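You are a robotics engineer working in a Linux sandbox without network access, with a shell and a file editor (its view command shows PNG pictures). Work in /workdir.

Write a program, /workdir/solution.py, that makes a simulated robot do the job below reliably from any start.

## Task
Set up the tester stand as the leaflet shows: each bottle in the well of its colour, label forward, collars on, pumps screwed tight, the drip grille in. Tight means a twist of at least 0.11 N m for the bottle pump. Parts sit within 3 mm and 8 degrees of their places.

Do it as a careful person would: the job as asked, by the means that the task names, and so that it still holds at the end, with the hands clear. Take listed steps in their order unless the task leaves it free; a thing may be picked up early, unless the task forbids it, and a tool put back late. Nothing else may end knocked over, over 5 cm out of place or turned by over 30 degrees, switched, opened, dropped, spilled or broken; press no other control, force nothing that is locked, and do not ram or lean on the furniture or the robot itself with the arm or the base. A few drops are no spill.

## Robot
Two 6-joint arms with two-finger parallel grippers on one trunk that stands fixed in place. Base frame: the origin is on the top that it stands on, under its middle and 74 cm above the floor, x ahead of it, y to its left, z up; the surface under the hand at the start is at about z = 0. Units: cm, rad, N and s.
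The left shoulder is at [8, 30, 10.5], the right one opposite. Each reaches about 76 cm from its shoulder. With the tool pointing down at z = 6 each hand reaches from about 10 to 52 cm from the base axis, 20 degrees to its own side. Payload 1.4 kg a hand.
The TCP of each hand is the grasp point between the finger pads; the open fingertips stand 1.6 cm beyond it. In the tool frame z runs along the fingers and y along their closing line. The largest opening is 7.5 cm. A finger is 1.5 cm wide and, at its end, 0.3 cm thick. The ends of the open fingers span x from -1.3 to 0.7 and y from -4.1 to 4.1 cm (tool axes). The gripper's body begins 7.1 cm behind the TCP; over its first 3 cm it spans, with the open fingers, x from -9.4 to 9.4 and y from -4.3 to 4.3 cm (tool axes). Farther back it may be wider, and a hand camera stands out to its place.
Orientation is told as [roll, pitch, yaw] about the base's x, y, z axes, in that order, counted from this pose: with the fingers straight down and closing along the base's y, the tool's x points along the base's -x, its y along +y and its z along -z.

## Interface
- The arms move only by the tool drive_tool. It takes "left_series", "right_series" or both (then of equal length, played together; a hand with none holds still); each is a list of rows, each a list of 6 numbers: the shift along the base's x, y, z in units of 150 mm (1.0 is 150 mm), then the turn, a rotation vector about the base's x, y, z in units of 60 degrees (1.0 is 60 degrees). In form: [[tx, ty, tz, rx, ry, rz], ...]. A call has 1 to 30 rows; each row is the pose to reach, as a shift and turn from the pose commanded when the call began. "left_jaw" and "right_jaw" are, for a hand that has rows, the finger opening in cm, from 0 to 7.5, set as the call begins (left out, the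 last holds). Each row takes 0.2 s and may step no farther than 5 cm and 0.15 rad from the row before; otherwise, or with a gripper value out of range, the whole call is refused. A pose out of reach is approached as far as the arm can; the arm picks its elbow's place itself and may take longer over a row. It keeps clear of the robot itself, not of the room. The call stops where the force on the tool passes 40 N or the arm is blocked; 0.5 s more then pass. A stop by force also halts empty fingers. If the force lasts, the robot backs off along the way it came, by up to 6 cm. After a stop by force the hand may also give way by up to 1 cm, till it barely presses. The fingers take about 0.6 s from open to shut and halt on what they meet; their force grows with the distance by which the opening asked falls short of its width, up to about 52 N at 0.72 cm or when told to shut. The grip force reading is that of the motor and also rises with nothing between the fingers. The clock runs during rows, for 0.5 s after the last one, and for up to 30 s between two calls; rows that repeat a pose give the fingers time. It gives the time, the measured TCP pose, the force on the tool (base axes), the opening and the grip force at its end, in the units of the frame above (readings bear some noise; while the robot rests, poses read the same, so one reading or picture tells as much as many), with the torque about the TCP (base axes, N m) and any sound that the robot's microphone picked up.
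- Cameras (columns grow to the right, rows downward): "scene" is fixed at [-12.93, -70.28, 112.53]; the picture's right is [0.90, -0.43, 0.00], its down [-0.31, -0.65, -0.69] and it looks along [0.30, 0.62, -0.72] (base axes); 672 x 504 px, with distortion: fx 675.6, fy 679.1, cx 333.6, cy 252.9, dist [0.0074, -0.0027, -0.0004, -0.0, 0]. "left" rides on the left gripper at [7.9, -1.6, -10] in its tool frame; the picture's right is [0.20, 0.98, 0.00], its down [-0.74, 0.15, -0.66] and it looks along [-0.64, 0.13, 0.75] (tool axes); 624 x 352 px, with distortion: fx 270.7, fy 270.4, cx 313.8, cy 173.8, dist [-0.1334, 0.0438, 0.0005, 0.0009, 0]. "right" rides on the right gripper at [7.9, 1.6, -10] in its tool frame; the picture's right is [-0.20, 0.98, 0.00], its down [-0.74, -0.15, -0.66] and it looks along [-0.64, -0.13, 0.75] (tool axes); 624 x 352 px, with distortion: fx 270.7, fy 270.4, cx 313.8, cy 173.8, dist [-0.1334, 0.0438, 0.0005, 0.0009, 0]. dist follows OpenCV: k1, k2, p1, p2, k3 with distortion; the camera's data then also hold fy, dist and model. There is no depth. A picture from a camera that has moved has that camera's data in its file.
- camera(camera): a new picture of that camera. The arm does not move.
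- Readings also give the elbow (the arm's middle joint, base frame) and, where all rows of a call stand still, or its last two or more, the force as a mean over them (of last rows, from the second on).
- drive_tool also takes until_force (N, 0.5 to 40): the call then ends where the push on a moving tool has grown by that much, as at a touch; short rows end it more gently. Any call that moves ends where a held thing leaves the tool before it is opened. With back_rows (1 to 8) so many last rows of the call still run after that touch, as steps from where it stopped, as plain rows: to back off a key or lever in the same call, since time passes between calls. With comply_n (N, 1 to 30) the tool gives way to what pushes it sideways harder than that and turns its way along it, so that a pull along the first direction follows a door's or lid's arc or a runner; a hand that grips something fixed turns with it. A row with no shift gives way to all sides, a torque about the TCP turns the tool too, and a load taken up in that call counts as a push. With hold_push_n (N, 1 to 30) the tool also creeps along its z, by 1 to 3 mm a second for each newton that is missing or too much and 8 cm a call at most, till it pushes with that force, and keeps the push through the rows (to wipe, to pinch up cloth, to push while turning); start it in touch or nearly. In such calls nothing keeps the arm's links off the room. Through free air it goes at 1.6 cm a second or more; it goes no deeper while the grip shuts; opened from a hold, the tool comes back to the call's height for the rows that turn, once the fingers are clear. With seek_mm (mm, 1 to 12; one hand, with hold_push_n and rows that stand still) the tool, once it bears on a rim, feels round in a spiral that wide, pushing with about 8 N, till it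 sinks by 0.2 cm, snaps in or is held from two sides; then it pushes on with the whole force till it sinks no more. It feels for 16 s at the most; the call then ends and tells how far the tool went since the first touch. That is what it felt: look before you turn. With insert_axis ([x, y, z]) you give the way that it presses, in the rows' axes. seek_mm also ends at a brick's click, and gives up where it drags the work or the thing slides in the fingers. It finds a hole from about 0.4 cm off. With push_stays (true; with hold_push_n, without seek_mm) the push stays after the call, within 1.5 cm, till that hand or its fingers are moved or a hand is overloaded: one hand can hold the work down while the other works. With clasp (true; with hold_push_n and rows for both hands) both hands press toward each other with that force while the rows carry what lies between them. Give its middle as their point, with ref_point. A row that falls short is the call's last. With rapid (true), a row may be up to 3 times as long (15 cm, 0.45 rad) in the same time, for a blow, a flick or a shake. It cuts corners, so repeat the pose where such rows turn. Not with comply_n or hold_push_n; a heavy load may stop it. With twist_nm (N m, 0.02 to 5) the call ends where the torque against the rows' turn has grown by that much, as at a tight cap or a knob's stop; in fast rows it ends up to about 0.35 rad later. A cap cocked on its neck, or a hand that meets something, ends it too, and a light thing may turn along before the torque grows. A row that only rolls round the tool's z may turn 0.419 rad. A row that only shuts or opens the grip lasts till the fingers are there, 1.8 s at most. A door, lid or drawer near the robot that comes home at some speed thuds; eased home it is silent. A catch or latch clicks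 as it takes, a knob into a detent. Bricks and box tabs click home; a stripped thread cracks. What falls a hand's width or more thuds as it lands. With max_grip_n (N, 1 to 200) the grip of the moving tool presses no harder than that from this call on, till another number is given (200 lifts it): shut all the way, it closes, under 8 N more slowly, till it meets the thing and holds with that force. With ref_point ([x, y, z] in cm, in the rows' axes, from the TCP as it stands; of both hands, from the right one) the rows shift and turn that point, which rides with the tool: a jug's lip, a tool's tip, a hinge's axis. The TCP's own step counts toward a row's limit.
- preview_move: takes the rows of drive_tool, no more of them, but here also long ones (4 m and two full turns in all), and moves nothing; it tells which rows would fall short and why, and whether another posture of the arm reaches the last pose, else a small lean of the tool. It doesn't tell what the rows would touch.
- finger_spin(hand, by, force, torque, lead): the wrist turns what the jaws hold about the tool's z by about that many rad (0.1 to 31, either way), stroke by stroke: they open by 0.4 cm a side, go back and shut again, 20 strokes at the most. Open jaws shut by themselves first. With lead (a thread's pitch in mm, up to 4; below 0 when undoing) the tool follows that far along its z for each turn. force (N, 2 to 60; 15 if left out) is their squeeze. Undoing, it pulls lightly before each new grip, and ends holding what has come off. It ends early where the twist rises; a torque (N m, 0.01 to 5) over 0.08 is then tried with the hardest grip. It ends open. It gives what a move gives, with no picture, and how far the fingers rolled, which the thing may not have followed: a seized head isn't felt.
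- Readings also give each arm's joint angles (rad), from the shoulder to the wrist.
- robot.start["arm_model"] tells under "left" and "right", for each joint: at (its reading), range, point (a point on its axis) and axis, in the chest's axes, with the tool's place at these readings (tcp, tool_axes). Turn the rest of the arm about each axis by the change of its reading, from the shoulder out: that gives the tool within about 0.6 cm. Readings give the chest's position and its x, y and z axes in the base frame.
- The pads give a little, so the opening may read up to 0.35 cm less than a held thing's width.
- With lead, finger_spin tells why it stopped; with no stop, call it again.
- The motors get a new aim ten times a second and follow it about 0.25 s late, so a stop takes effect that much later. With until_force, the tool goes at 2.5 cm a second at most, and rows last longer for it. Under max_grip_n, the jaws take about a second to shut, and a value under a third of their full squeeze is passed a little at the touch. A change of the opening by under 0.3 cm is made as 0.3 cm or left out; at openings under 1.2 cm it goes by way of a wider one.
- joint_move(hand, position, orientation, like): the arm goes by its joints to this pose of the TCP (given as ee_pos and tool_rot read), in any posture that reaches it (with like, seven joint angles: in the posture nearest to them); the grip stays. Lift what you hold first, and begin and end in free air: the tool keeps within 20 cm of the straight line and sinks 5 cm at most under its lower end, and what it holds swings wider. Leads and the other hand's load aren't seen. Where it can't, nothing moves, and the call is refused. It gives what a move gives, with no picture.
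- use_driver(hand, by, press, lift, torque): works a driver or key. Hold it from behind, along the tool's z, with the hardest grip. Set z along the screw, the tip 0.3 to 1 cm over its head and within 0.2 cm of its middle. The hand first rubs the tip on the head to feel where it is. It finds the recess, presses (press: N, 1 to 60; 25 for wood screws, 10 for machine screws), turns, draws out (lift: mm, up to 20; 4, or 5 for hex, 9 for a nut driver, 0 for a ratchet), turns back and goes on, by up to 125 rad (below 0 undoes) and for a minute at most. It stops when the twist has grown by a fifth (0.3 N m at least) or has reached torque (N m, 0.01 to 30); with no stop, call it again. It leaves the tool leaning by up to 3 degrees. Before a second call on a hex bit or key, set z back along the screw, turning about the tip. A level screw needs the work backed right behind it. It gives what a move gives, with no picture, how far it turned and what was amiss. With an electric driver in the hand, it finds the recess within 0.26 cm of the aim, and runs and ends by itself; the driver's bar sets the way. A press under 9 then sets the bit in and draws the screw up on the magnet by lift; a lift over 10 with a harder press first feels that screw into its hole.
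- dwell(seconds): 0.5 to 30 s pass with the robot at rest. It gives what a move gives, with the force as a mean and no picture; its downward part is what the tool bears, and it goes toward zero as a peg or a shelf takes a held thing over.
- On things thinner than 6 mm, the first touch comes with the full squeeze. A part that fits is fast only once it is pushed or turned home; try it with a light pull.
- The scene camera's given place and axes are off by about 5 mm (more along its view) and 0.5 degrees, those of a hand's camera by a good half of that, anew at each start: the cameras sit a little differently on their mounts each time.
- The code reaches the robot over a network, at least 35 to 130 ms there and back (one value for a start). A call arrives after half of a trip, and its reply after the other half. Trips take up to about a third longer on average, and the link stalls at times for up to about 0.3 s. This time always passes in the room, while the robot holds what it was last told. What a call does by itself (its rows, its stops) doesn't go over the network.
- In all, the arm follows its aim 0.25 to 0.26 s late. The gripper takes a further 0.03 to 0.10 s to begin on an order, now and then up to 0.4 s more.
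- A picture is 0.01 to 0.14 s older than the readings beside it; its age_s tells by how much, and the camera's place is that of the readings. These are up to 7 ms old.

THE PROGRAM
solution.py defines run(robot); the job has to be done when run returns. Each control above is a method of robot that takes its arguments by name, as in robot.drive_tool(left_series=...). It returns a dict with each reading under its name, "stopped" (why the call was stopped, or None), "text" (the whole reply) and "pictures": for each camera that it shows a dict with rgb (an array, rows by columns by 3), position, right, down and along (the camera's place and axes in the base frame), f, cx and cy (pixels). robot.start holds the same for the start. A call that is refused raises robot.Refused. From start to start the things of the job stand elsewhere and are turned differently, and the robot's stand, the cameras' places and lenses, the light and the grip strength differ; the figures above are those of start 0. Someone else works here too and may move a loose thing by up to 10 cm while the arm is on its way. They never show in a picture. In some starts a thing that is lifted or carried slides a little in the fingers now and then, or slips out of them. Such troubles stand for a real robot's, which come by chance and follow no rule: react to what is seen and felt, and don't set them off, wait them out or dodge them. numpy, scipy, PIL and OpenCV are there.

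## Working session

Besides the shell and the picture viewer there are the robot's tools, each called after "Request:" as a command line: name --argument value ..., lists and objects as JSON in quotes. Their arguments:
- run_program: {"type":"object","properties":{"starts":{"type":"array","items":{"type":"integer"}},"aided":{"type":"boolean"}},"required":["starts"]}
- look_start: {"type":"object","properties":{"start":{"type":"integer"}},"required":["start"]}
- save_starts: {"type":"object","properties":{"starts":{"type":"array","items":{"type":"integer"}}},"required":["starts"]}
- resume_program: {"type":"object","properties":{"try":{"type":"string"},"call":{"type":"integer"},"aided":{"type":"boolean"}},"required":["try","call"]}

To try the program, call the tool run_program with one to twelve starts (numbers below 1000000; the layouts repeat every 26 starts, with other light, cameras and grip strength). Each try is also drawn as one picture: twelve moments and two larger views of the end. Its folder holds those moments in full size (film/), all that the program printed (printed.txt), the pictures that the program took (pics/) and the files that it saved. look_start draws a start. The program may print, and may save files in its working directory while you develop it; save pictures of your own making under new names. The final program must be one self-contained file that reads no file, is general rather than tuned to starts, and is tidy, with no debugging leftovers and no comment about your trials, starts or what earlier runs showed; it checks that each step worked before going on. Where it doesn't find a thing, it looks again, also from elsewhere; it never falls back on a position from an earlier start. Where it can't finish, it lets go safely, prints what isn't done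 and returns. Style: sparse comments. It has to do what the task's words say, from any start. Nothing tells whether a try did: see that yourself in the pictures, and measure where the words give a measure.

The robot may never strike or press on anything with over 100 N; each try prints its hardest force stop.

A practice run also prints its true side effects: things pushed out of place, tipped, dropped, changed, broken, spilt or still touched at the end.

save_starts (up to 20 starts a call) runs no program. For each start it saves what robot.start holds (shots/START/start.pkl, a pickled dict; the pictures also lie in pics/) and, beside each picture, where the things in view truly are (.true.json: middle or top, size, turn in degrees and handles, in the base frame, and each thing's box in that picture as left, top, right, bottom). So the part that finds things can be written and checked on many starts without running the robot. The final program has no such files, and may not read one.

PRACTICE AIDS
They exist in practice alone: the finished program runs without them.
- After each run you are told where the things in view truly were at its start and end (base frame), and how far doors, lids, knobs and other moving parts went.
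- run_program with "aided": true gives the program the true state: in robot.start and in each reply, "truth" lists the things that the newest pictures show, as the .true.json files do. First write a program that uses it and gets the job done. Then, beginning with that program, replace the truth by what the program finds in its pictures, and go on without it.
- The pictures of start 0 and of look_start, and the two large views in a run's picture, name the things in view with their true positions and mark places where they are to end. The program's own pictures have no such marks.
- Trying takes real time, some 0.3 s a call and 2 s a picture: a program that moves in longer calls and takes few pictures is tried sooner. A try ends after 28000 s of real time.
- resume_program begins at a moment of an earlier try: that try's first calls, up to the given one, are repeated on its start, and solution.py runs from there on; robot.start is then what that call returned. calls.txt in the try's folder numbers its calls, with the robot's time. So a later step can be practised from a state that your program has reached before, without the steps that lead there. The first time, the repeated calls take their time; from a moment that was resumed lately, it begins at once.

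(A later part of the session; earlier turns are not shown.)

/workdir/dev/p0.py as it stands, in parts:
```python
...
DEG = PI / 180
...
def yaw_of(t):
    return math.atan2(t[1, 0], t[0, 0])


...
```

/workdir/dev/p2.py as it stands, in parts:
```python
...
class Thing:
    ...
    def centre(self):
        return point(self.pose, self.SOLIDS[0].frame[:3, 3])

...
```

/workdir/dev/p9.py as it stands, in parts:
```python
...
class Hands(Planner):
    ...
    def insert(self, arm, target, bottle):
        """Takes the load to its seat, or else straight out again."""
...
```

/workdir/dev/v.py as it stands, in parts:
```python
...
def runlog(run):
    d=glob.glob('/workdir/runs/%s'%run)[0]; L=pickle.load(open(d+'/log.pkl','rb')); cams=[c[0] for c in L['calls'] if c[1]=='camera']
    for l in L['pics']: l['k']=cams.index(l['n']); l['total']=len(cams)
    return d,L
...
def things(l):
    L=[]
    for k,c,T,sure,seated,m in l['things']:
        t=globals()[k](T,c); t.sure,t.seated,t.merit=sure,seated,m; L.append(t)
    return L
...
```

View /tmp/a.png

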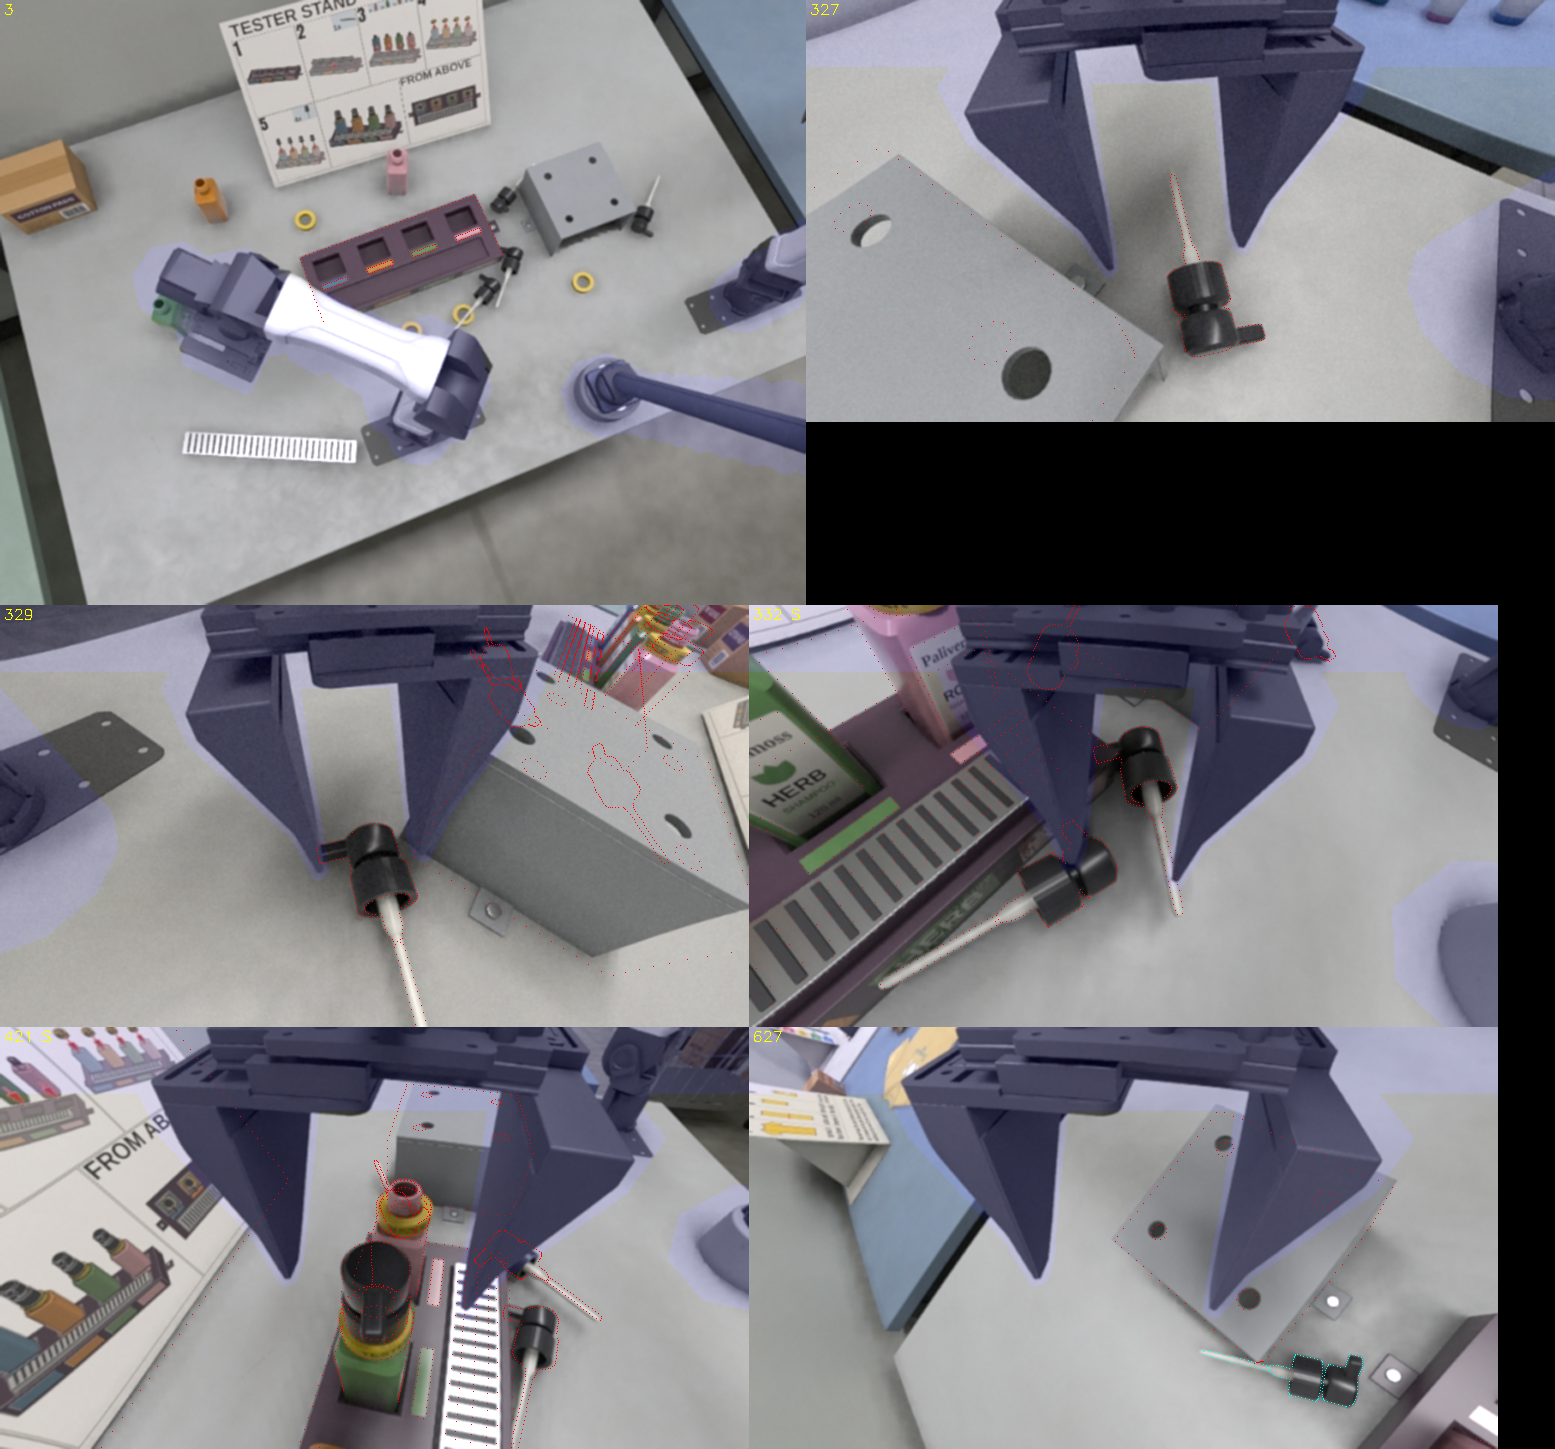

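```bash
cd /workdir/dev; cat p7.py
```

```text
# ---------------------------------------------------------------- keeping track of the things

JITTER = np.diag(np.square([0.25, 0.25, 0.18, 0.012, 0.012, 0.02]))


class Lookout(Rig):
    """Finds the things, and finds them again when they have moved. A thing is sure once it was seen well from near."""

    def __init__(self, robot):
        super().__init__(robot)
        self.random, self.blanks = np.random.default_rng(0), {}
        self.tags = np.zeros((4, 4))
        self.cells, self.scanned, self.bare = np.zeros((0, 3)), np.zeros(0), 0.0

    def of_kind(self, kind, colour=None):
        return [thing for thing in self.things if isinstance(thing, kind) and colour in (None, thing.colour)]

    def missing(self):
        wanted = [(Bottle, colour, 1) for colour in COLOURS] + [(Collar, None, 4), (Pump, None, 4), (Grille, None, 1)]
        return [(kind, colour) for kind, colour, count in wanted if sum(t.sure for t in self.of_kind(kind, colour)) < count]

    def on_table(self, points):
        """Whether points lie on the table round the stand, where an arm can get at them."""
        x, y, _ = carry(inv(self.stand.pose), points).T
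        out = np.min([norm(points[:, :2] - base[:2]) for base in BASES.values()], 0)
        return (np.abs(x + 4) < 60) & (np.abs(y + 4) < 34) & (out > 7) & (out < 80) & (norm(points[:, :2]) > 6)

    def is_bare(self, points):
        """Whether the table itself has been seen all round under points."""
        bare = cv2.erode(cv2.morphologyEx(self.bare, cv2.MORPH_CLOSE, np.ones((5, 5))), np.ones((7, 7)))
        return sample(bare, (points[..., :2] - AREA[0])[..., ::-1]) > 0.7

    def floors(self, picture, uv, z):
        """The points seen at a pixel that are z above the table or above the stand's top."""
        spots = [picture.on_level(uv, z + level)[0] for level in (0, Stand.TOP)]
        low, high = [(np.abs(point(inv(self.stand.pose), p)[:2]) < (Stand.LENGTH, Stand.DEPTH)).all() for p in spots]
        return spots[1:] if low else spots if high else spots[:1]

    def in_view(self, picture, thing):
        marks = carry(thing.pose, thing.skin)
        return np.mean(picture.shows(picture.project(marks)) & ~self.covers(thing).block(picture.pose[:3, 3], marks))

    def unexplained(self, picture, kind):
        mask = picture.hidden.copy()
        clouds = [corners(s) for t in self.standing() if t.sure and isinstance(t, (kind, Leaflet)) for s in t.solids()]
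        clouds += [corners(s) for arm in self.arms.values() if arm.load for s in arm.load.solids(arm.tool @ arm.grip)]
        if kind in (Bottle, Collar):
            clouds.append(carry(self.stand.pose, grid([-15, 15], [-0.9, 0.2], [Stand.TOP])))
            if point(inv(self.stand.pose), picture.pose[:3, 3])[1] < -Stand.DEPTH:
                clouds.append(carry(self.stand.pose, grid([-16, 16], [-Stand.DEPTH], [0, Stand.TOP])))
        for cloud in clouds:
            picture.hide(cloud, 2, mask)
        return mask < 0.5

    def candidates(self, picture, kind, colour):
        """Things of one kind, fitted to what is still unexplained in the picture."""
        covers = self.covers()
        for starts, spread in GUESSES[kind](picture, self.unexplained(picture, kind), colour, self.floors):
            thing = kind(starts[0], colour)
            if self.on_table(thing.centre[None])[0] and self.in_view(picture, thing) > 0.15:
                fit = fit_thing(thing, picture, starts, spread, 1.8 if kind is Bottle else 0.9, covers)
                thing.pose, thing.spread = fit.pose, fit.covariance
                thing.merit = fit.quality ** 2 * fit.share * thing.odds(fit.pose) * min(picture.scale(thing.centre), 14)
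                if fit.quality > (0.2 if kind is Grille else 0.38) and fit.support > 6:
                    yield thing, fit

    def judge(self, thing, fit, picture):
        """Reads a bottle's label or a pump's spout, and tells whether the picture leaves no doubt about the thing."""
        scale = picture.scale(thing.centre)
        if isinstance(thing, Pump) and scale > 11 and fit.quality > 0.4:
            turn = spout_turn(picture, thing.pose, [t for t in self.of_kind(Pump) if t.sure and norm(t.centre - thing.centre) > 2.5])
            if abs(turn) > 0.35:
                other = Fit(thing.draw, thing.pose @ flat(0, 0, turn), [picture], thing.spread + JITTER, (3, 2, 2), covers=self.covers(thing))
                thing.pose = other.pose if other.support > fit.support + 5 else thing.pose
        if isinstance(thing, Bottle) and scale > 6.5 and fit.quality > 0.5:
            thing.label += label_evidence(picture, thing, self.covers(thing))
            if thing.label < 0:
                thing.pose, thing.label = thing.pose @ flat(0, 0, PI), -thing.label
        if isinstance(thing, Grille):
            return fit.quality > 0.55 and fit.share > 0.4 and scale > 7 and count_slots(picture, thing.pose, self.covers(thing)) == 0
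        eased = 0.04 * min(len(thing.views), 3)
        return (fit.quality > 0.58 - eased and fit.share > 0.6 - 1.5 * eased and scale > 9 - 12 * eased
                and (thing.ready or len(thing.views) > 2))

    def discover(self, picture, kind, colour):
        found = sorted(self.candidates(picture, kind, colour), key=lambda item: -item[0].merit)
        stale = [old for old in self.of_kind(kind, colour) if not old.sure]
        apart = {Grille: 15.0, Bottle: 5.0}.get(kind, 2.8)
        for thing, fit in found:
            rivals = [old for old in self.of_kind(kind, colour) if norm(old.centre - thing.centre) < apart]
            if any(old not in stale for old in rivals):
                continue
            stale = [old for old in stale if old not in rivals]
            for old in rivals:
                if isinstance(thing, Bottle) and old.pose[:3, 0] @ thing.pose[:3, 0] < 0:
                    thing.pose = thing.pose @ flat(0, 0, PI)
                thing.views, thing.failures, thing.stuck, thing.tried = old.views, old.failures, old.stuck, old.tried
                thing.label = old.label * (abs(old.pose[:3, 0] @ thing.pose[:3, 0]) > 0.85)
            thing.sure = self.judge(thing, fit, picture) and (kind, colour) in self.missing()
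            if thing.sure or all(thing.merit > 0.8 * old.merit for old in rivals):
                self.things = [old for old in self.things if old not in rivals] + [thing]
        for old in stale:
            if picture.camera != "scene" and picture.scale(old.centre) > 6 and self.in_view(picture, old) > 0.7:
                old.merit *= 0.3
        keep = (kind, colour) in self.missing()
        self.things = [t for t in self.things if t.sure or t not in self.of_kind(kind, colour) or (keep and t.merit > 0.15)]

    def refit(self, thing, picture, slack=1.0):
        """Fits a known thing anew; None where the picture shows too little of it."""
        if self.in_view(picture, thing) < 0.2:
            return None
        starts = [thing.pose] + ([align_grille(picture, thing.pose, 0.6)] if isinstance(thing, Grille) else [])
        fit = fit_thing(thing, picture, starts, thing.spread + slack ** 2 * JITTER, 0.5 + 0.3 * slack, self.covers(thing), thing.pose)
        return fit if fit.share > 0.2 and fit.expected > 10 else None

    def check(self, thing, picture):
        """Follows a sure thing in a new picture; tells whether it was seen where it should be."""
        scale = picture.scale(thing.centre)
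        if picture.camera == "scene":
            fit = self.refit(thing, picture, 2.0)
        else:
            fit = self.refit(thing, picture) if scale > 7 else None
        if fit is None:
            return False
        if fit.quality > 0.42 and fit.strain < 5:
            if scale > 8 and picture.camera != "scene" and fit.share > 0.3:
                thing.pose, thing.spread = fit.pose, fit.covariance
                self.judge(thing, fit, picture)
            return True
        if fit.share > 0.5 and (scale > 9 or fit.quality < (0.03 if isinstance(thing, Grille) else 0.2)):
            self.doubt(thing)
        return False

    def doubt(self, thing):
        """The thing may have moved: it is looked for anew, beginning round its last place."""
        thing.sure, thing.seated, thing.merit, thing.label, thing.views = False, False, 1.5, 0.0, []
        self.scanned *= np.where(norm(self.cells - thing.centre) < 16, 0.0, 0.8)

    def notice(self, picture):
        """Brings all that is known up to date with a picture; gives the things that it confirms."""
        confirmed = [t for t in self.standing(self.stand, *self.fixtures) if t.sure and not t.seated and self.check(t, picture)]
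        for kind, colour in self.missing():
            self.discover(picture, kind, colour)
        certain = [t for t in self.loose() if t.sure]
        self.things = [t for t in self.things if t.sure or self.gaps(t, t.pose[None], certain)[0] > -1]
        eye = picture.pose[:3, 3]
        seen = picture.shows(picture.project(self.cells)) & ~self.covers().block(eye, self.cells)
        sharpness = np.minimum(picture.scale(self.cells) * np.sqrt(np.abs(unit(eye - self.cells)[:, 2])) / 7, 1)
        self.scanned = np.maximum(self.scanned, seen * sharpness * (0.6 if picture.camera == "scene" else 1))
        xs, ys, uv = from_above(picture, 1.0, 0.0)
        hidden = self.covers().block(eye, grid(xs, ys, [0])).reshape(uv.shape[:2]) | ~picture.shows(uv)
        self.bare = np.maximum(self.bare, sample(picture.mask("table"), uv) * ~hidden, dtype=np.float32)
        for fixture in self.fixtures:
            if isinstance(fixture, (Rack, Leaflet)) and picture.camera != "scene" and picture.scale(fixture.centre) > 5:
                fit = fit_thing(fixture, picture, [fixture.pose], fixture.spread + JITTER * 0.2, 2.0, self.covers(fixture))
                if fit.quality > 0.45 and fit.support > 15:
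                    fixture.pose, fixture.spread = flat(*fit.pose[:2, 3], yaw_of(fit.pose)), fit.covariance + JITTER * 0.5
        return confirmed

    def best_view(self, arms, points, gain, avoid=()):
        """The arm and posture whose picture gains most; gain(scales, directions) rates each point from each posture."""
        options = []
        for arm in arms:
            pool, blank = self.pools[arm.hand], self.blanks[arm.hand]
            pool = pool[self.random.random(len(pool)) < min(1.0, 150 / len(points) + 0.2)]
            cameras = forward(arm.hand, pool) @ self.calibration.mount(arm.hand)
            local = carry(inv(cameras), points)
            scales = blank.focal[0] / norm(local) * blank.shows(blank.lens(local))
            directions = unit(cameras[:, None, :3, 3] - points)
            effort = 1 + travel(arm.q, pool) / 45 + 0.25 * (not self.other(arm).parked)
            for q in avoid:
                effort *= 1 + 3 * np.exp(-0.5 * (norm(pool - q) / 0.7) ** 2)
            gains = gain(scales, directions) / effort[:, None]
            best = np.argsort(-gains.sum(1))[:90]
            best = best[self.room(arm).clearance(pool[best], arm.balls(7.5)) > 2.3][:25]
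            options += [(gains[k], cameras[k, :3, 3], arm, pool[k]) for k in best]
        covers = Covers([s for t in self.standing() if t.sure and not isinstance(t, Collar) for s in t.solids()])
        worth = [gains[~covers.block(eye, points)].sum() for gains, eye, _, _ in options]
        if not options or max(worth) <= 0:
            raise Trouble("no free place to look from")
        return options[int(np.argmax(worth))][2:]

    def look_from(self, arm, q):
        self.go(arm, q, 7.5)
        picture = self.look(arm.hand)
        return picture, self.notice(picture)

    def look_for(self, kinds):
        """One more picture, from where it helps most with unsure things of these kinds and with unseen table."""
        lacking = [(kind, colour) for kind, colour in self.missing() if kind in kinds]
        unsure = [t for t in self.things if not t.sure and (type(t), t.colour) in lacking]
        unsure = sorted(unsure, key=lambda t: -t.merit * 0.6 ** len(t.views))[:14]
        marks = [carry(t.pose, t.skin[np.linspace(0, len(t.skin) - 1, 6).astype(int)] * 1.15) + 0.4 * EZ for t in unsure]
        if self.scanned.mean() > 0.85:
            self.scanned *= 0.4

        def gain(scales, directions):
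            gains = np.zeros(scales.shape)
            for k, thing in enumerate(unsure):
                own = slice(6 * k, 6 * k + 6)
                way = directions[:, own].mean(1)
                appeal = min(thing.merit, 2.0) * 0.6 ** len(thing.views) * (0.3 + (scales[:, own] > 0).mean(1) ** 3)
                for earlier in thing.views:
                    appeal = appeal * np.minimum(0.15 + angle_between(way, earlier), 1)
                if isinstance(thing, Bottle):
                    appeal = appeal * (0.3 + np.minimum(1.4 * np.abs(way @ thing.pose[:3, 1]), 0.7))
                if isinstance(thing, Grille):
                    appeal = appeal * np.clip(2 * way @ thing.pose[:3, 2], 0.05, 1)
                gains[:, own] = appeal[:, None] * np.clip((scales[:, own] - 5) / 6, 0, 1) ** 2
            rest = slice(6 * len(unsure), None)
            sharpness = np.minimum(scales[:, rest] * np.sqrt(np.abs(directions[:, rest, 2])) / 7, 1)
            gains[:, rest] = 0.06 * np.maximum(sharpness - self.scanned, 0) * (1.2 - self.scanned)
            return gains

        arm, q = self.best_view(self.arms.values(), np.concatenate(marks + [self.cells]), gain)
        self.go(arm, q, 7.5)
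        picture = self.look(arm.hand)
        for thing in unsure:
            if picture.scale(thing.centre) > 6 and picture.shows(picture.project(thing.centre)):
                thing.views.append(unit(picture.pose[:3, 3] - thing.centre))
        self.notice(picture)

    def search(self, *kinds, pictures=30):
        """Looks round until all things of these kinds are sure."""
        for _ in range(pictures):
            if not any(kind in kinds for kind, _ in self.missing()):
                return True
            self.look_for(kinds)
        return False

    def find_stand(self):
        fits = []
        for swings in ((0.8, 0.8), (1.6, 1.6), (0.0, 0.0), (1.6, 0.0), (0.0, 1.6)):
            for arm, swing in zip(self.arms.values(), swings):
                arm.glide([self.resting(arm, 0.0), self.resting(arm, swing)], jaw=7.5)
                arm.parked = swing == 0.8
            picture = self.look("scene")
            guesses = guess_stands(picture)
            fits.append(fit_thing(Stand(guesses[0]), picture, guesses, (2, 2, 0.8, 0.009, 0.009, 0.06), 1.5))
            if fits[-1].quality > 0.42 and fits[-1].share > 0.8:
                break
        fit = max(fits, key=lambda fit: fit.quality * fit.share)
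        if fit.quality * fit.share < 0.2:
            raise Trouble("the stand is not in sight")
        self.stand = Stand(flat(*fit.pose[:2, 3], yaw_of(fit.pose)))
        self.stand.sure, self.calibration.origin = True, self.stand.pose

    def read_tags(self, picture):
        """Notes the colours of the tags in front of the wells; the wells get theirs once three are plain."""
        uv = picture.project(carry(self.stand.pose, Stand.TAGS[:, None] + grid([-1.5, -0.5, 0.5, 1.5], [0], [0])))
        self.tags += [(sample(picture.mask(colour), uv) * picture.shows(uv)).mean(1) for colour in COLOURS]
        order = max(itertools.permutations(range(4)), key=lambda order: self.tags[order, range(4)].sum())
        if (self.tags[order, range(4)] > 0.6 * self.tags.sum(0) + 0.2).sum() >= 3:
            self.stand.colours = [COLOURS[k] for k in order]

    def get_bearings(self):
        """Finds the stand and what is round it, and learns how the cameras sit on the hands."""
        fingers = {hand: [self.develop(hand, self.robot.start["pictures"][hand])] for hand in HANDS}
        self.find_stand()
        for hand in HANDS:
            fingers[hand].append(self.develop(hand, self.robot.camera(camera=hand)["pictures"][hand]))
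            self.calibration.see_fingers(hand, fingers[hand])
            blank = self.blanks[hand] = fingers[hand][1]
            blank.hidden, blank.pose = np.zeros_like(blank.hidden), self.calibration.mount(hand)
            blank.hidden[:8], blank.hidden[290:], blank.hidden[:, :10], blank.hidden[:, -10:] = 1, 1, 1, 1
            for cloud in finger_clouds(7.5):
                blank.hide(cloud, 8)
        cells = grid(*(np.arange(*ends, 3.5) for ends in AREA.T), [1.2])
        scene, at = self.look("scene"), self.stand.pose
        leaflet, rack = Leaflet(at), Rack(at @ Rack.BESIDE_STAND)
        starts = [at @ flat(x, y, 0.03) for x in np.arange(-14, 23, 4) for y in (27, 30, 33)]
        fit = fit_thing(leaflet, scene, starts, (3, 2, 0.1, 0.003, 0.003, 0.08), 3)
        leaflet.pose, leaflet.spread = fit.pose, np.diag(np.square((1.5, 1.5, 0.1, 0.003, 0.003, 0.03)))
        rack.spread = np.diag(np.square((0.4, 0.4, 0.1, 0.003, 0.003, 0.01)))
        self.fixtures = [leaflet, rack, Wall(at @ flat(0, max((inv(at) @ fit.pose)[1, 3], 30) + 11)), Cartons(at @ Cartons.BESIDE_STAND)]
        for fixture in self.fixtures:
            fixture.sure = True
        inside = np.min([distance_to(s, cells) for t in self.fixtures for s in t.solids()], 0) < 0.5
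        cells[distance_to(self.stand.solids()[0], cells) < 0, 2] += Stand.TOP
        self.cells = cells[self.on_table(cells) & ~inside]
        self.scanned = np.zeros(len(self.cells))
        self.notice(scene)

    def calibrate_both(self):
        for arm in sorted(self.arms.values(), key=lambda arm: norm(BASES[arm.hand] - self.stand.pose[:3, 3])):
            self.calibrate(arm)
        if "tag" in self.stand.colours:
            raise Trouble("the colours of the wells can't be read")

    def calibrate(self, arm):
        marks = np.r_[Stand.TAGS, Stand.TAGS, grid([-16, 16], [-6, 6], [Stand.TOP])] + 0.3 * EZ
        visited = []
        while len(visited) < 8 and (sum(s[0] == arm.hand for s in self.calibration.sightings) < 4 or "tag" in self.stand.colours):
            _, q = self.best_view([arm], carry(self.stand.pose, marks), lambda scales, directions: np.minimum(scales, 11)
                                  * np.minimum(directions[..., 2], 0.7), visited)
            visited.append(q)
            self.read_tags(self.look_from(arm, q)[0])
            if len(visited) == 2:
                self.notice(self.look("scene"))
```

```bash
cd /workdir/dev; sed -n 1,22p ../runs/022_start51/out.txt | cut -c1-260; cat p3.py
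```

```text
#20   doubt collar [21. 17. -0.]
#20   doubt pump [22. 13.  1.]
#23   doubt pump [21. 12.  3.]
#27   doubt pump [24.  6.  2.]
#51 work 149.6 []
#51 PICK grille left cost 5.6 lean -0 open 6.0 FINAL [13. 55.  0.] t 150
#60   held w 3.55 q 0.89 (-0.04 -0.02 0.12|-0.0 0.3 0.3)
#60 PUT grille left cost 1.3 lean -0 open 5.9 FINAL t 165
#74   hover (-0.04 -0.05 0.02|-0.2 -0.1 0.3) S err (0.01 0.02 0.01|-0.0 0.1 -0.2)
#75   sink -0.3 True (-0.12 0.02 0.23|-0.1 0.5 -0.1) [-0.6, -1.0, 5.9]
#78   SEAT grille True (-0.01 -0.03 0.05|-0.7 0.1 0.0)
#78 PICK blue bottle left cost 6.6 lean 18 open 4.7 FINAL [40. 54.  0.] t 185
#86   load True q 0.62 (-0.20 -0.04 -0.36|-0.3 4.1 0.1)
#86   held w 3.58 q 0.62 (-0.38 -0.01 -0.28|0.3 4.0 -0.0)
#86 PUT blue bottle left cost 0.8 lean 14 open 6.0 FINAL t 197
#95   hover (0.01 0.04 -0.01|-0.1 -0.4 0.3) S err (0.12 -0.04 0.02|-0.0 0.3 0.2)
#97   sink 0.2 True (0.00 -0.05 0.12|-0.2 0.0 0.4) [-0.2, 0.2, -0.3]
#98   sink -0.3 True (-0.03 -0.04 -0.34|0.0 0.2 -0.2) [0.8, 0.1, 1.0]
#101   SEAT blue bottle True (0.19 -0.04 -0.07|-0.0 -0.1 -0.3)
#101 PICK pink bottle left cost 7.6 lean 27 open 6.0 spot [-31. -11.] [48. 16.  0.] t 214
#111   load True q 0.49 (-0.95 -0.10 -0.41|-0.6 10.3 0.0)
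the pink bottle has slid in the fingers


# ---------------------------------------------------------------- calibration

class Calibration:
    """The cameras' true mounts, the joints' true zeros and the stand's place, from pictures of stand and fingers."""

    PARTS = {"left": 0, "right": 12, "scene": 24, "stand": 30}
    MOUNT = [0.17, 0.19, 0.45, 0.005, 0.005, 0.005]
    ZEROS = [0.015, 0.015, 0.025, 0.035, 0.035, 0.07]
    SPREAD = np.array((MOUNT + ZEROS) * 2 + [0.5, 0.5, 1.0, 0.009, 0.009, 0.009, 20, 20, 1])
    PLAY = np.array([0.0025, 0.001, 0.0015, 0.002, 0.004, 0.002])
    FLOOR = np.diag(np.array([0.04, 0.04, 0.04, 0.001, 0.001, 0.001]) ** 2)

    def __init__(self, given):
        self.given, self.sightings, self.origin = given, [], np.eye(4)
        self.x, self.covariance = np.zeros(33), np.diag(self.SPREAD ** 2)
        self.anchors = np.zeros(33), np.diag(self.SPREAD ** -2)

    def mount(self, camera, x=None):
        k = self.PARTS[camera]
        return nudged(self.given[camera], (self.x if x is None else x)[k:k + 6])

    def zeros(self, hand, x=None):
        k = self.PARTS[hand] + 6
        return (self.x if x is None else x)[k:k + 6]

    def stand(self, x=None):
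        return self.origin @ flat(*(self.x if x is None else x)[30:])

    def camera(self, camera, q, x=None):
        if camera == "scene":
            return self.mount(camera, x) + np.zeros(np.shape(q)[:-1] + (4, 4))
        return forward(camera, q + self.zeros(camera, x)) @ self.mount(camera, x)

    def apparent(self, camera, q, assumed, x=None):
        """Where the stand seems to be in a picture whose camera is assumed at that pose."""
        return assumed @ inv(self.camera(camera, q, x)) @ self.stand(x)

    def slopes(self, camera, q, assumed):
        here, k = self.apparent(camera, q, assumed), self.PARTS[camera]
        out = np.zeros(here.shape[:-2] + (6, 33))
        for i in [*range(k, k + (6 if camera == "scene" else 12)), 30, 31, 32]:
            out[..., i] = displacement(here, self.apparent(camera, q, assumed, self.x + 1e-4 * np.eye(33)[i])) / 1e-4
        return here, out

    def noise(self, camera, slopes):
        if camera == "scene":
            return 4 * self.FLOOR
        joints = slopes[:, self.PARTS[camera] + 6:][:, :6] * self.PLAY
        return joints @ joints.T + self.FLOOR

    def see_fingers(self, hand, pictures):
        """Finds the camera's mount from pictures of the open, empty fingers."""
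        k, given = self.PARTS[hand], self.given[hand]
        places = [picture.pose for picture in pictures]
        masks = [picture.hidden for picture in pictures]
        for picture in pictures:
            picture.pose, picture.hidden = given, np.zeros_like(picture.hidden)
        slopes = np.array([displacement(np.eye(4), given @ inv(nudged(given, 1e-4 * e))) / 1e-4 for e in np.eye(6)]).T
        spread = slopes @ np.diag(self.SPREAD[k:k + 6] ** 2) @ slopes.T
        fit = Fit(lambda edges: draw_fingers(edges, pictures[0].width), np.eye(4), pictures, spread, (16, 10, 6, 3, 2, 2))
        for picture, place, mask in zip(pictures, places, masks):
            picture.pose, picture.hidden = place, mask
        if fit.quality > 0.35:
            information = slopes.T @ fit.information @ slopes / max(1.0, fit.support / 80)
            self.anchors[0][k:k + 6] = step_between(given, inv(fit.pose) @ given)
            self.anchors[1][k:k + 6, k:k + 6] = information + np.diag(self.SPREAD[k:k + 6] ** -2)
            self.solve()
        return fit.quality > 0.35

    def see_stand(self, picture, draw, covers=None):
        """Fits the stand in a picture, learns from it and sets the picture's pose to match."""
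        camera, q = picture.camera, picture.q
        picture.pose = self.camera(camera, q)
        start, slopes = self.slopes(camera, q, picture.pose)
        noise = self.noise(camera, slopes)
        spread = slopes @ self.covariance @ slopes.T + 4 * noise
        root = np.linalg.cholesky(spread)
        marks = Stand.TAGS
        uv = picture.project(carry(start, marks))
        if not picture.shows(uv).any():
            return False
        doubt = math.sqrt(sum(np.mean(norm(picture.project(carry(displaced(start, d), marks)) - uv)[picture.shows(uv)] ** 2)
                              for d in root.T))
        reaches = [r for r in (26, 16, 10, 6) if r < 3.5 * doubt] + [4, 3, 2, 2]
        best, random = None, np.random.default_rng(0)
        for attempt in range(6 if doubt > 4 else 1):
            guess = displaced(start, root @ random.normal(size=6) * (attempt > 0))
            fit = Fit(draw, guess, [picture], spread, reaches, start, covers)
            best = fit if best is None or fit.support > best.support else best
            if best.quality > 0.7:
                break
        if best.support < (50 if doubt > 6 else 20) or best.quality < (0.5 if doubt > 6 else 0.35) or best.strain > 5:
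            return False
        blur = np.linalg.inv(best.information + 1e-3 * np.linalg.inv(spread))
        measured = displaced(start, (spread + blur) @ np.linalg.solve(spread, displacement(start, best.pose)))
        self.sightings.append((camera, q, picture.pose, measured, np.linalg.inv(blur + noise)))
        self.solve()
        picture.pose = self.stand() @ inv(best.pose) @ picture.pose
        return True

    def solve(self):
        for _ in range(2):
            centre, stiffness = self.anchors
            stiffness, pull = stiffness.copy(), stiffness @ (self.x - centre)
            for camera in ("left", "right", "scene"):
                own = [s[1:] for s in self.sightings if s[0] == camera][-1 if camera == "scene" else -60:]
                if own:
                    q, assumed, measured, weight = map(np.array, zip(*own))
                    here, slopes = self.slopes(camera, q, assumed)
                    miss = displacement(measured, here)
                    if len(own) > 4:
                        weight = weight / (1 + np.einsum("ni,nij,nj->n", miss, weight, miss) / 25)[:, None, None]
                    stiffness += np.einsum("nia,nij,njb->ab", slopes, weight, slopes, optimize=True)
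                    pull += np.einsum("nia,nij,nj->a", slopes, weight, miss)
            self.covariance = np.linalg.inv(stiffness)
            self.x = self.x - self.covariance @ pull
```

```bash
cd /workdir/dev; cat dv.py | head -120; cat pin.py
```

```text
import pickle as _pk, time as _time, traceback as _tb
np.set_printoptions(precision=3,suppress=True,linewidth=170)
LOG=[]; RIG=[]
def rel(T,G):
    d=step_between(G,T); return '(%.2f %.2f %.2f|%.1f %.1f %.1f)'%(*d[:3],*(d[3:]/DEG))
def snap(r): return [(type(t).__name__,t.colour,t.pose.copy(),t.sure,t.seated,float(t.merit)) for t in [r.stand]+r.fixtures+r.things if t]
class Proxy:
    def __init__(s,robot): s._r=robot; s.start=robot.start; s.Refused=robot.Refused; s.n=0; s.t=0; s.calls=[]; s.truth=None
    def __getattr__(s,k):
        f=getattr(s._r,k)
        def g(**kw):
            if LOG and 'things' not in LOG[-1] and RIG: LOG[-1]['things']=snap(RIG[0])
            o=f(**kw); s.n+=1; s.t=o.get('time',s.t); s.truth=o.get('truth',getattr(s,'truth',None))
            s.calls.append((s.n,k,{a:b for a,b in kw.items() if 'series' not in a},{a:b for a,b in o.items() if a not in('pictures','truth','arm_model')},{h:a.aim.copy() for h,a in RIG[0].arms.items()} if RIG else None))
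            return o
        return g
_look=Rig.look
def _lk(self,camera,*a):
    if not RIG: RIG.append(self)
    n=len(self.calibration.sightings); p=_look(self,camera,*a)
    LOG.append(dict(n=self.robot.n,cam=camera,pose=p.pose.copy(),tool=p.tool,q=p.q,width=p.width,hidden=np.packbits(p.hidden>.5),stand=len(self.calibration.sightings)>n,x=self.calibration.x.copy(),truth=self.robot.truth,grip={h:a.grip.copy() for h,a in self.arms.items() if a.load}))
    return p
Rig.look=_lk
def say(*a): print('#%d'%RIG[0].robot.n if RIG else '#',*a)
def dump():
    if LOG and RIG: LOG[-1].setdefault('things',snap(RIG[0]))
    _pk.dump(dict(pics=LOG,calls=RIG[0].robot.calls if RIG else []),open('log.pkl','wb'))
def save_state(r,name):
    def plain(o): return {k:v for k,v in o.__dict__.items() if k not in('calibration','robot','skin','load','reply','tried')}
    _pk.dump(dict(n=r.robot.n,cal=plain(r.calibration),arms={h:plain(a) for h,a in r.arms.items()},things=[(type(t).__name__,plain(t)) for t in [r.stand]+r.fixtures+r.things],
      blanks={h:{k:v for k,v in b.__dict__.items() if k in('hidden','pose','focal','centre','dist')} for h,b in r.blanks.items()},cells=r.cells,scanned=r.scanned,bare=r.bare),open(name,'wb'))
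def load_state(r,path):
    d=_pk.load(open(path,'rb')); r.calibration.__dict__.update(d['cal']); r.robot.n=d['n']; r.cells,r.scanned=d['cells'],d['scanned']; RIG.append(r); r.bare=d.get("bare",0.)
    for h,a in r.arms.items(): a.__dict__.update(d['arms'][h])
    for h,b in d['blanks'].items(): r.blanks[h]=Picture.__new__(Picture); r.blanks[h].__dict__.update(b)
    L=[]
    for k,v in d['things']: t=globals()[k](v['pose']); t.__dict__.update(v); L.append(t)
    r.stand,r.fixtures,r.things=L[0],L[1:4],L[4:]
def extra(a): return [l for l in a.reply['text'].split('\n') if not l.startswith(('left','right','time','chest'))]
def wrapm(cls,name,pre=None,post=None):
    f=getattr(cls,name)
    def g(self,*a,**k):
        c=pre(self,*a,**k) if pre else None
        o=f(self,*a,**k)
        if post: post(self,o,c,*a,**k)
        return o
    setattr(cls,name,g)
def desc(m): return '%s %s cost %.1f lean %.0f open %.1f %s'%(m.thing,m.arm.hand,m.cost,math.asin(np.clip(-m.grip[2,0],-1,1))/DEG,m.opening,'FINAL' if m.final else 'spot %s'%m.target[:2,3].round())
wrapm(Hands,'pick',lambda s,m:say('PICK',desc(m),m.thing.pose[:3,3].round(),'t %.0f'%s.robot.t),lambda s,o,c,m:say('  held w %.2f q %.2f'%(m.arm.width,m.arm.sharp),rel(inv(m.arm.grip),m.grip)))
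wrapm(Hands,'put',lambda s,m,b:say('PUT',desc(m),'t %.0f'%s.robot.t))
wrapm(Rig,'see_load',lambda s,a,p:a.grip,lambda s,o,g,a,p:(not o or norm(step_between(g,a.grip)*(1,1,1,9,9,9))>.45) and say('  load',o,'q %.2f'%a.sharp,rel(a.grip,g)))
wrapm(Hands,'hover',None,lambda s,o,c,a,t,b,h,w:say('  hover',rel(a.tool@a.grip,shifted(o,h*EZ)),'S' if LOG[-1]['stand'] else '','err',rel(a.tool,forward(a.hand,a.q))))
wrapm(Hands,'sink',None,lambda s,o,c,a,seat,h:say('  sink %.1f'%h,o,rel(a.tool@a.grip,seat),a.reply[a.hand+'_contact_force']))
wrapm(Job,'in_seat',None,lambda s,o,c,t,p:say('  SEAT',t,o[0],rel(o[1],t.pose)))
wrapm(Job,'work',lambda s:(say('work',s.robot.t,[(k.__name__,c) for k,c in s.missing()]),s.__dict__.get('saved') or save_state(s,'s0.pkl'),setattr(s,'saved',1)))
wrapm(Lookout,'doubt',lambda s,t:say('  doubt',t,t.pose[:3,3].round()))
wrapm(Job,'recover',lambda s,e:say('TROUBLE',str(e)[:110],'' if isinstance(e,Trouble) else 'CRASH '+_tb.format_exc()[-700:]))
def steps(r,n,until=lambda:False):
    bad=0
    for _ in range(n):
        if until() or not r.undone() or bad>5: break
        try: r.step()
        except Trouble as e: r.recover(e); bad+=1
def tp(r,p):
    T=[t for t in (r.robot.truth or []) if 'pump' in t['name']]
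    if not T: return ''
    t=min(T,key=lambda t:norm(np.array(t['centre'])-p.centre)); return 'TRUE %s yaw %s tilt %s'%(t['centre'],t['yaw'],t['tilt'])
wrapm(Fitter,'turn_pump',None,lambda s,o,c,a,p,b,t,k:say('  turn',a.hand[0],'%.0f'%(t/DEG),k.twist,o,'wound %.0f'%(p.wound/DEG),'seen %.0f'%(wrap(yaw_of(p.pose)+PI/2)/DEG),tp(s,p)))
import sys; sys.path.insert(0,'/workdir/dev')
from v import *
def go(run,a,b):
    d,L=runlog(run)
    for l in L['pics']:
        if a<=l['n']<=b and l['grip']:
            h=list(l['grip'])[0]; T=l['tool']@l['grip'][h]
            P=[t for t in l['truth'] if 'pump' in t['name']]
            if not P: continue
            c=point(T,(0,0,-1.42)); t=min(P,key=lambda t:norm(np.array(t['centre'])-c)); a_=(t['yaw']-90)*DEG; ax=np.array(t['centre'])-0.72*np.array([math.cos(a_),math.sin(a_),0])
            B=min([t for t in things(l) if isinstance(t,Bottle)],key=lambda b:norm((b.centre-c)[:2])); tb=[t for t in l['truth'] if B.colour in t['name']]
            if tb: print(l['n'],l['stand'],'true rel',(ax-tb[0]['centre']+(0,0,6.5)).round(2),t['yaw'],'tilt',t['tilt'],'| mine',(c-B.centre+(0,0,B.centre[2])).round(2),'yaw %.0f'%(wrap(yaw_of(T)+PI/2)/DEG),'tilt %.1f'%(angle_between(T[:3,2],EZ)/DEG))
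go(sys.argv[1],int(sys.argv[2]),int(sys.argv[3]))
```

```bash
cd /workdir/dev; cat > /tmp/c.py <<'E'
import sys; sys.path.insert(0,'/workdir/dev')
from v import *
d,L=runlog(sys.argv[1]); a,b=int(sys.argv[2]),int(sys.argv[3])
for l in L['pics']:
    if a<=l['n']<=b:
        print(l['n'],l['cam'],'S' if l['stand'] else '', 'zerosL',(l['x'][6:12]/DEG).round(1),'R',(l['x'][18:24]/DEG).round(1))
        if len(sys.argv)>4:
          for t in things(l):
            if isinstance(t,(Pump,Rack,Stand)) and not t.seated: print('    ',t,t.centre.round(1),t.sure,'%.1f'%t.merit,'yaw %.0f'%(yaw_of(t.pose)/DEG))
          for t in l['truth']:
            if any(k in t['name'] for k in ('pump','rack','stand')): print('      T',t['name'],t['centre'],t.get('yaw'))
E
python /tmp/c.py 022_start51 0 52; python /tmp/c.py 022_start51 324 332 1
```

```text
3 scene  zerosL [0. 0. 0. 0. 0. 0.] R [0. 0. 0. 0. 0. 0.]
6 scene S zerosL [0. 0. 0. 0. 0. 0.] R [0. 0. 0. 0. 0. 0.]
8 left S zerosL [-0.1  0.1  0.2 -1.2  1.8  0.2] R [0. 0. 0. 0. 0. 0.]
10 left S zerosL [-0.5 -0.3  0.5 -1.1  2.1 -0.2] R [0. 0. 0. 0. 0. 0.]
11 scene S zerosL [-0.5 -0.3  0.5 -1.1  2.1 -0.2] R [0. 0. 0. 0. 0. 0.]
13 left S zerosL [-0.5 -0.5  0.6 -0.9  2.  -0.1] R [0. 0. 0. 0. 0. 0.]
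15 left S zerosL [-0.5 -0.4  0.5 -0.9  2.1 -0.1] R [0. 0. 0. 0. 0. 0.]
18 right  zerosL [-0.5 -0.4  0.5 -0.9  2.1 -0.1] R [0. 0. 0. 0. 0. 0.]
20 right  zerosL [-0.5 -0.4  0.5 -0.9  2.1 -0.1] R [0. 0. 0. 0. 0. 0.]
21 scene S zerosL [-0.5 -0.4  0.5 -0.9  2.1 -0.1] R [0. 0. 0. 0. 0. 0.]
23 right S zerosL [-1.6 -0.8  0.7 -0.7  2.   0. ] R [-1.7  0.8  1.   6.3  0.1 -6.6]
25 right S zerosL [-2.6 -1.   0.8 -0.7  2.1 -0.1] R [-2.8  0.3  2.2  6.5  1.  -6.2]
27 right  zerosL [-2.6 -1.   0.8 -0.7  2.1 -0.1] R [-2.8  0.3  2.2  6.5  1.  -6.2]
30 right S zerosL [-2.8 -1.1  0.9 -0.6  2.  -0. ] R [-3.   1.   0.9  7.5  1.3 -5.7]
32 right S zerosL [-2.9 -1.1  0.9 -0.6  2.1 -0.1] R [-3.2  1.   1.1  7.2  1.5 -6. ]
35 left  zerosL [-2.9 -1.1  0.9 -0.6  2.1 -0.1] R [-3.2  1.   1.1  7.2  1.5 -6. ]
37 left S zerosL [-2.9 -0.9  0.7 -0.6  2.2 -0.2] R [-3.2  1.   1.1  7.2  1.5 -6. ]
39 left  zerosL [-2.9 -0.9  0.7 -0.6  2.2 -0.2] R [-3.2  1.   1.1  7.2  1.5 -6. ]
42 right S zerosL [-2.8 -1.   0.8 -0.6  2.1 -0.2] R [-3.2  1.3  0.6  7.5  1.5 -5.9]
45 left  zerosL [-2.8 -1.   0.8 -0.6  2.1 -0.2] R [-3.2  1.3  0.6  7.5  1.5 -5.9]
47 left  zerosL [-2.8 -1.   0.8 -0.6  2.1 -0.2] R [-3.2  1.3  0.6  7.5  1.5 -5.9]
49 left  zerosL [-2.8 -1.   0.8 -0.6  2.1 -0.2] R [-3.2  1.3  0.6  7.5  1.5 -5.9]
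51 left  zerosL [-2.8 -1.   0.8 -0.6  2.1 -0.2] R [-3.2  1.3  0.6  7.5  1.5 -5.9]
324 left S zerosL [-3.1 -0.3  0.5 -0.7  2.3 -0.3] R [-3.3  1.2  0.6  7.5  1.5 -6. ]
     stand [33.6 22.   1.6] True 0.0 yaw -93
     rack [ 31.2 -10.1   3.9] True 0.0 yaw -92
     pump [24.7  4.9  1.5] True 7.6 yaw 48
     pump [ 23.9 -21.    2. ] True 8.7 yaw -138
     pump [37.2 -0.5  1.3] True 5.5 yaw -160
     pump [21.7 11.8  1.6] True 7.6 yaw 27
      T bottle pump [38.7, -1.4, 2.2] 31.0
      T bottle pump [26.5, 16.4, 1.6] -31.0
      T bottle pump [24.3, 7.8, 1.5] 38.0
      T bottle pump [27.1, -22.6, 1.5] -147.0
327 right  zerosL [-3.1 -0.3  0.5 -0.7  2.3 -0.3] R [-3.3  1.2  0.6  7.5  1.5 -6. ]
     stand [33.6 22.   1.6] True 0.0 yaw -93
     rack [ 31.2 -10.1   3.9] True 0.0 yaw -92
     pump [24.7  4.9  1.5] True 7.6 yaw 48
     pump [37.2 -0.5  1.3] True 5.5 yaw -160
     pump [21.7 11.8  1.6] True 7.6 yaw 27
     pump [ 22.7 -21.4   1.5] True 9.3 yaw -139
      T bottle pump [38.7, -1.4, 2.2] 31.0
      T bottle pump [26.5, 16.4, 1.6] -31.0
      T bottle pump [24.3, 7.8, 1.5] 38.0
      T bottle pump [27.1, -22.6, 1.5] -147.0
329 right  zerosL [-3.1 -0.3  0.5 -0.7  2.3 -0.3] R [-3.3  1.2  0.6  7.5  1.5 -6. ]
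     stand [33.6 22.   1.6] True 0.0 yaw -93
     rack [ 31.2 -10.1   3.9] True 0.0 yaw -92
     pump [24.7  4.9  1.5] True 7.6 yaw 48
     pump [37.2 -0.5  1.3] True 5.5 yaw -160
     pump [21.7 11.8  1.6] True 7.6 yaw 27
     pump [ 23.3 -21.    2.2] True 7.1 yaw -137
      T bottle pump [38.7, -1.4, 2.2] 31.0
      T bottle pump [26.5, 16.4, 1.6] -31.0
      T bottle pump [24.3, 7.8, 1.5] 38.0
      T bottle pump [27.1, -22.6, 1.5] -147.0
332 left S zerosL [-3.1 -0.3  0.5 -0.7  2.3 -0.3] R [-3.3  1.2  0.6  7.5  1.5 -6. ]
     stand [33.6 22.   1.6] True 0.0 yaw -93
     rack [ 31.2 -10.1   3.9] True 0.0 yaw -92
     pump [24.6  5.1  1.8] True 7.6 yaw 47
     pump [37.2 -0.4  1.3] True 5.5 yaw -160
     pump [ 23.3 -21.    2.2] True 7.1 yaw -137
     pump [24.6 13.7  1.7] True 7.3 yaw -17
      T bottle pump [26.5, 16.4, 1.6] -31.0
      T bottle pump [24.3, 7.8, 1.5] 38.0
      T bottle pump [27.1, -22.6, 1.5] -147.0
```

```bash
cd /workdir/dev; cat > /tmp/c2.py <<'E'
import sys; sys.path.insert(0,'/workdir/dev')
from v import *
for d in sorted(glob.glob('/workdir/runs/02[02]_*')):
    d,L=runlog(d.split('/')[-1]); l=L['pics'][-1]
    th=things(l); B={}
    for p in L['pics']:
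        for t in p['truth'] or []: B[t['name']]=t
    e=[]
    for t in th:
        if isinstance(t,Bottle) and t.seated:
            k=[n for n in B if t.colour in n]
            if k: e.append(np.array(B[k[0]]['centre'])[:2]-t.centre[:2])
    print(d[-11:],'L',(l['x'][6:12]/DEG).round(1),'R',(l['x'][18:24]/DEG).round(1),'err',np.mean(e,0).round(2) if e else None)
print(B.keys())
E
python /tmp/c2.py; python v.py 022_start51 1.2 18 20 23 25 27 30
```

```text
/020_start0 L [ 1.8  0.5 -0.1  2.1 -1.1  0.5] R [ 1.5 -0.5  0.8 -1.3  0.3  3.5] err [ 0.68 -0.64]
020_start10 L [ 0.9  0.9 -0.2  2.1 -0.8  1.5] R [ 0.5  0.5 -0.2  0.1  0.8 -2.1] err [ 0.61 -0.23]
020_start12 L [-0.7  1.3 -1.3 -1.7 -1.5 -1.3] R [-1.   0.4 -0.2 -0.1 -1.6 -5.1] err [-0.54  1.22]
020_start13 L [-0.8  0.6  0.  -1.1 -1.3 -1.3] R [-1.1  0.1  0.1  2.  -0.9 -1.7] err [0.43 1.21]
020_start15 L [ 0.8  1.5 -1.4  0.2 -0.2  5.7] R [ 0.6  0.3 -0.7 -1.4  0.1 -0.3] err None
020_start16 L [-0.  -0.4  0.8  0.3  2.9 -1.8] R [ 1.3  0.6 -0.4 -1.  -1.  -3.2] err [ 0.17 -0.51]
020_start17 L [-0.1  0.   0.6  1.5  0.5 -6.1] R [-0.  -0.1  0.4  0.6 -0.4 -4.5] err [0.49 0.31]
020_start18 L [-0.8 -0.   0.1  0.1  1.1 -1.6] R [ 0.3  0.7 -0.6  2.3 -2.1  0.8] err [0.09 0.23]
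020_start19 L [-3.2  0.   0.1 -3.4  2.   2.7] R [-2.2  0.9 -0.5  2.9 -0.4  0.8] err [0.1 1.1]
/020_start3 L [-0.9  0.6 -0.2 -0.7  0.1  1.1] R [-1.  -0.3  1.1  1.5 -0.7  0.6] err [0.15 0.47]
/020_start5 L [-1.7  0.3 -0.3 -1.9  1.1  2. ] R [-1.2  0.8 -0.6  2.1 -0.8 -0.1] err [-0.59  0.46]
/020_start8 L [ 0.7  0.1  0.7  1.8  2.4 -1. ] R [ 1.   0.2 -0.  -1.1  0.6 -0.8] err [ 0.  -0.7]
022_start29 L [-1.2  0.5 -0.1 -0.6  0.3  0.9] R [-1.2  1.1 -0.   1.8 -0.8  0.6] err [0.23 0.5 ]
022_start31 L [-1.9  0.5 -0.7 -1.4  1.1  1.5] R [-0.8  0.6 -0.4  2.1 -1.1  0.2] err [-0.27  0.54]
022_start34 L [ 0.8  0.9 -0.3  2.4  2.2 -1.2] R [ 1.1  0.3 -0.4 -0.6  0.4 -0.4] err [-0.04 -0.71]
022_start38 L [-0.6  1.6 -1.8 -1.3 -1.5 -1.5] R [-0.8  0.3 -0.6  0.4 -1.7 -4.6] err [-0.48  1.12]
022_start41 L [ 0.6  0.5 -0.3 -0.1 -0.2  6. ] R [ 0.8  0.2 -0.7 -1.5 -0.1  0.5] err [-0.7  -0.49]
022_start42 L [-0.2 -0.2  0.6  0.4  3.2 -1.9] R [ 1.1  0.9 -0.8 -0.9 -0.8 -3.6] err [ 0.12 -0.74]
022_start46 L [-0.8  0.   0.  -0.7  1.  -3.5] R [-0.2  0.6 -0.4  1.1 -1.7 -0.5] err [-0.16  0.35]
022_start47 L [ 1.   0.1  0.2  0.4 -0.9 -2.2] R [ 1.   0.2 -0.6 -0.6 -1.8  0.7] err [-0.32 -0.03]
022_start48 L [-1.5 -0.4  0.1 -4.9  0.8 -4.5] R [-0.7 -0.3  0.4 -2.2 -1.2 -2.5] err [-0.74  0.86]
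022_start49 L [-0.3  0.8 -0.6  1.  -2.1 -1.3] R [-1.   0.6  0.4  2.6 -1.5 -0.2] err [0.59 0.85]
022_start50 L [ 0.2  0.3  0.   1.3 -0.9 -0.5] R [ 0.5  0.7 -0.2  2.5 -2.4 -3.4] err [0.56 0.17]
022_start51 L [-3.2 -0.1  0.1 -0.5  2.1 -0.2] R [-3.2  1.3  0.2  7.6  1.4 -5.9] err [0.17 1.11]
dict_keys(['blue tester bottle', 'tester collar', 'orange tester bottle', 'green tester bottle', 'pink tester bottle', 'drip grille', 'bottle pump', 'detangler', 'gift tray', 'bath foam', 'leaflet', 'sealed cotton pads carton', 'sunscreen', 'small mirror'])
```

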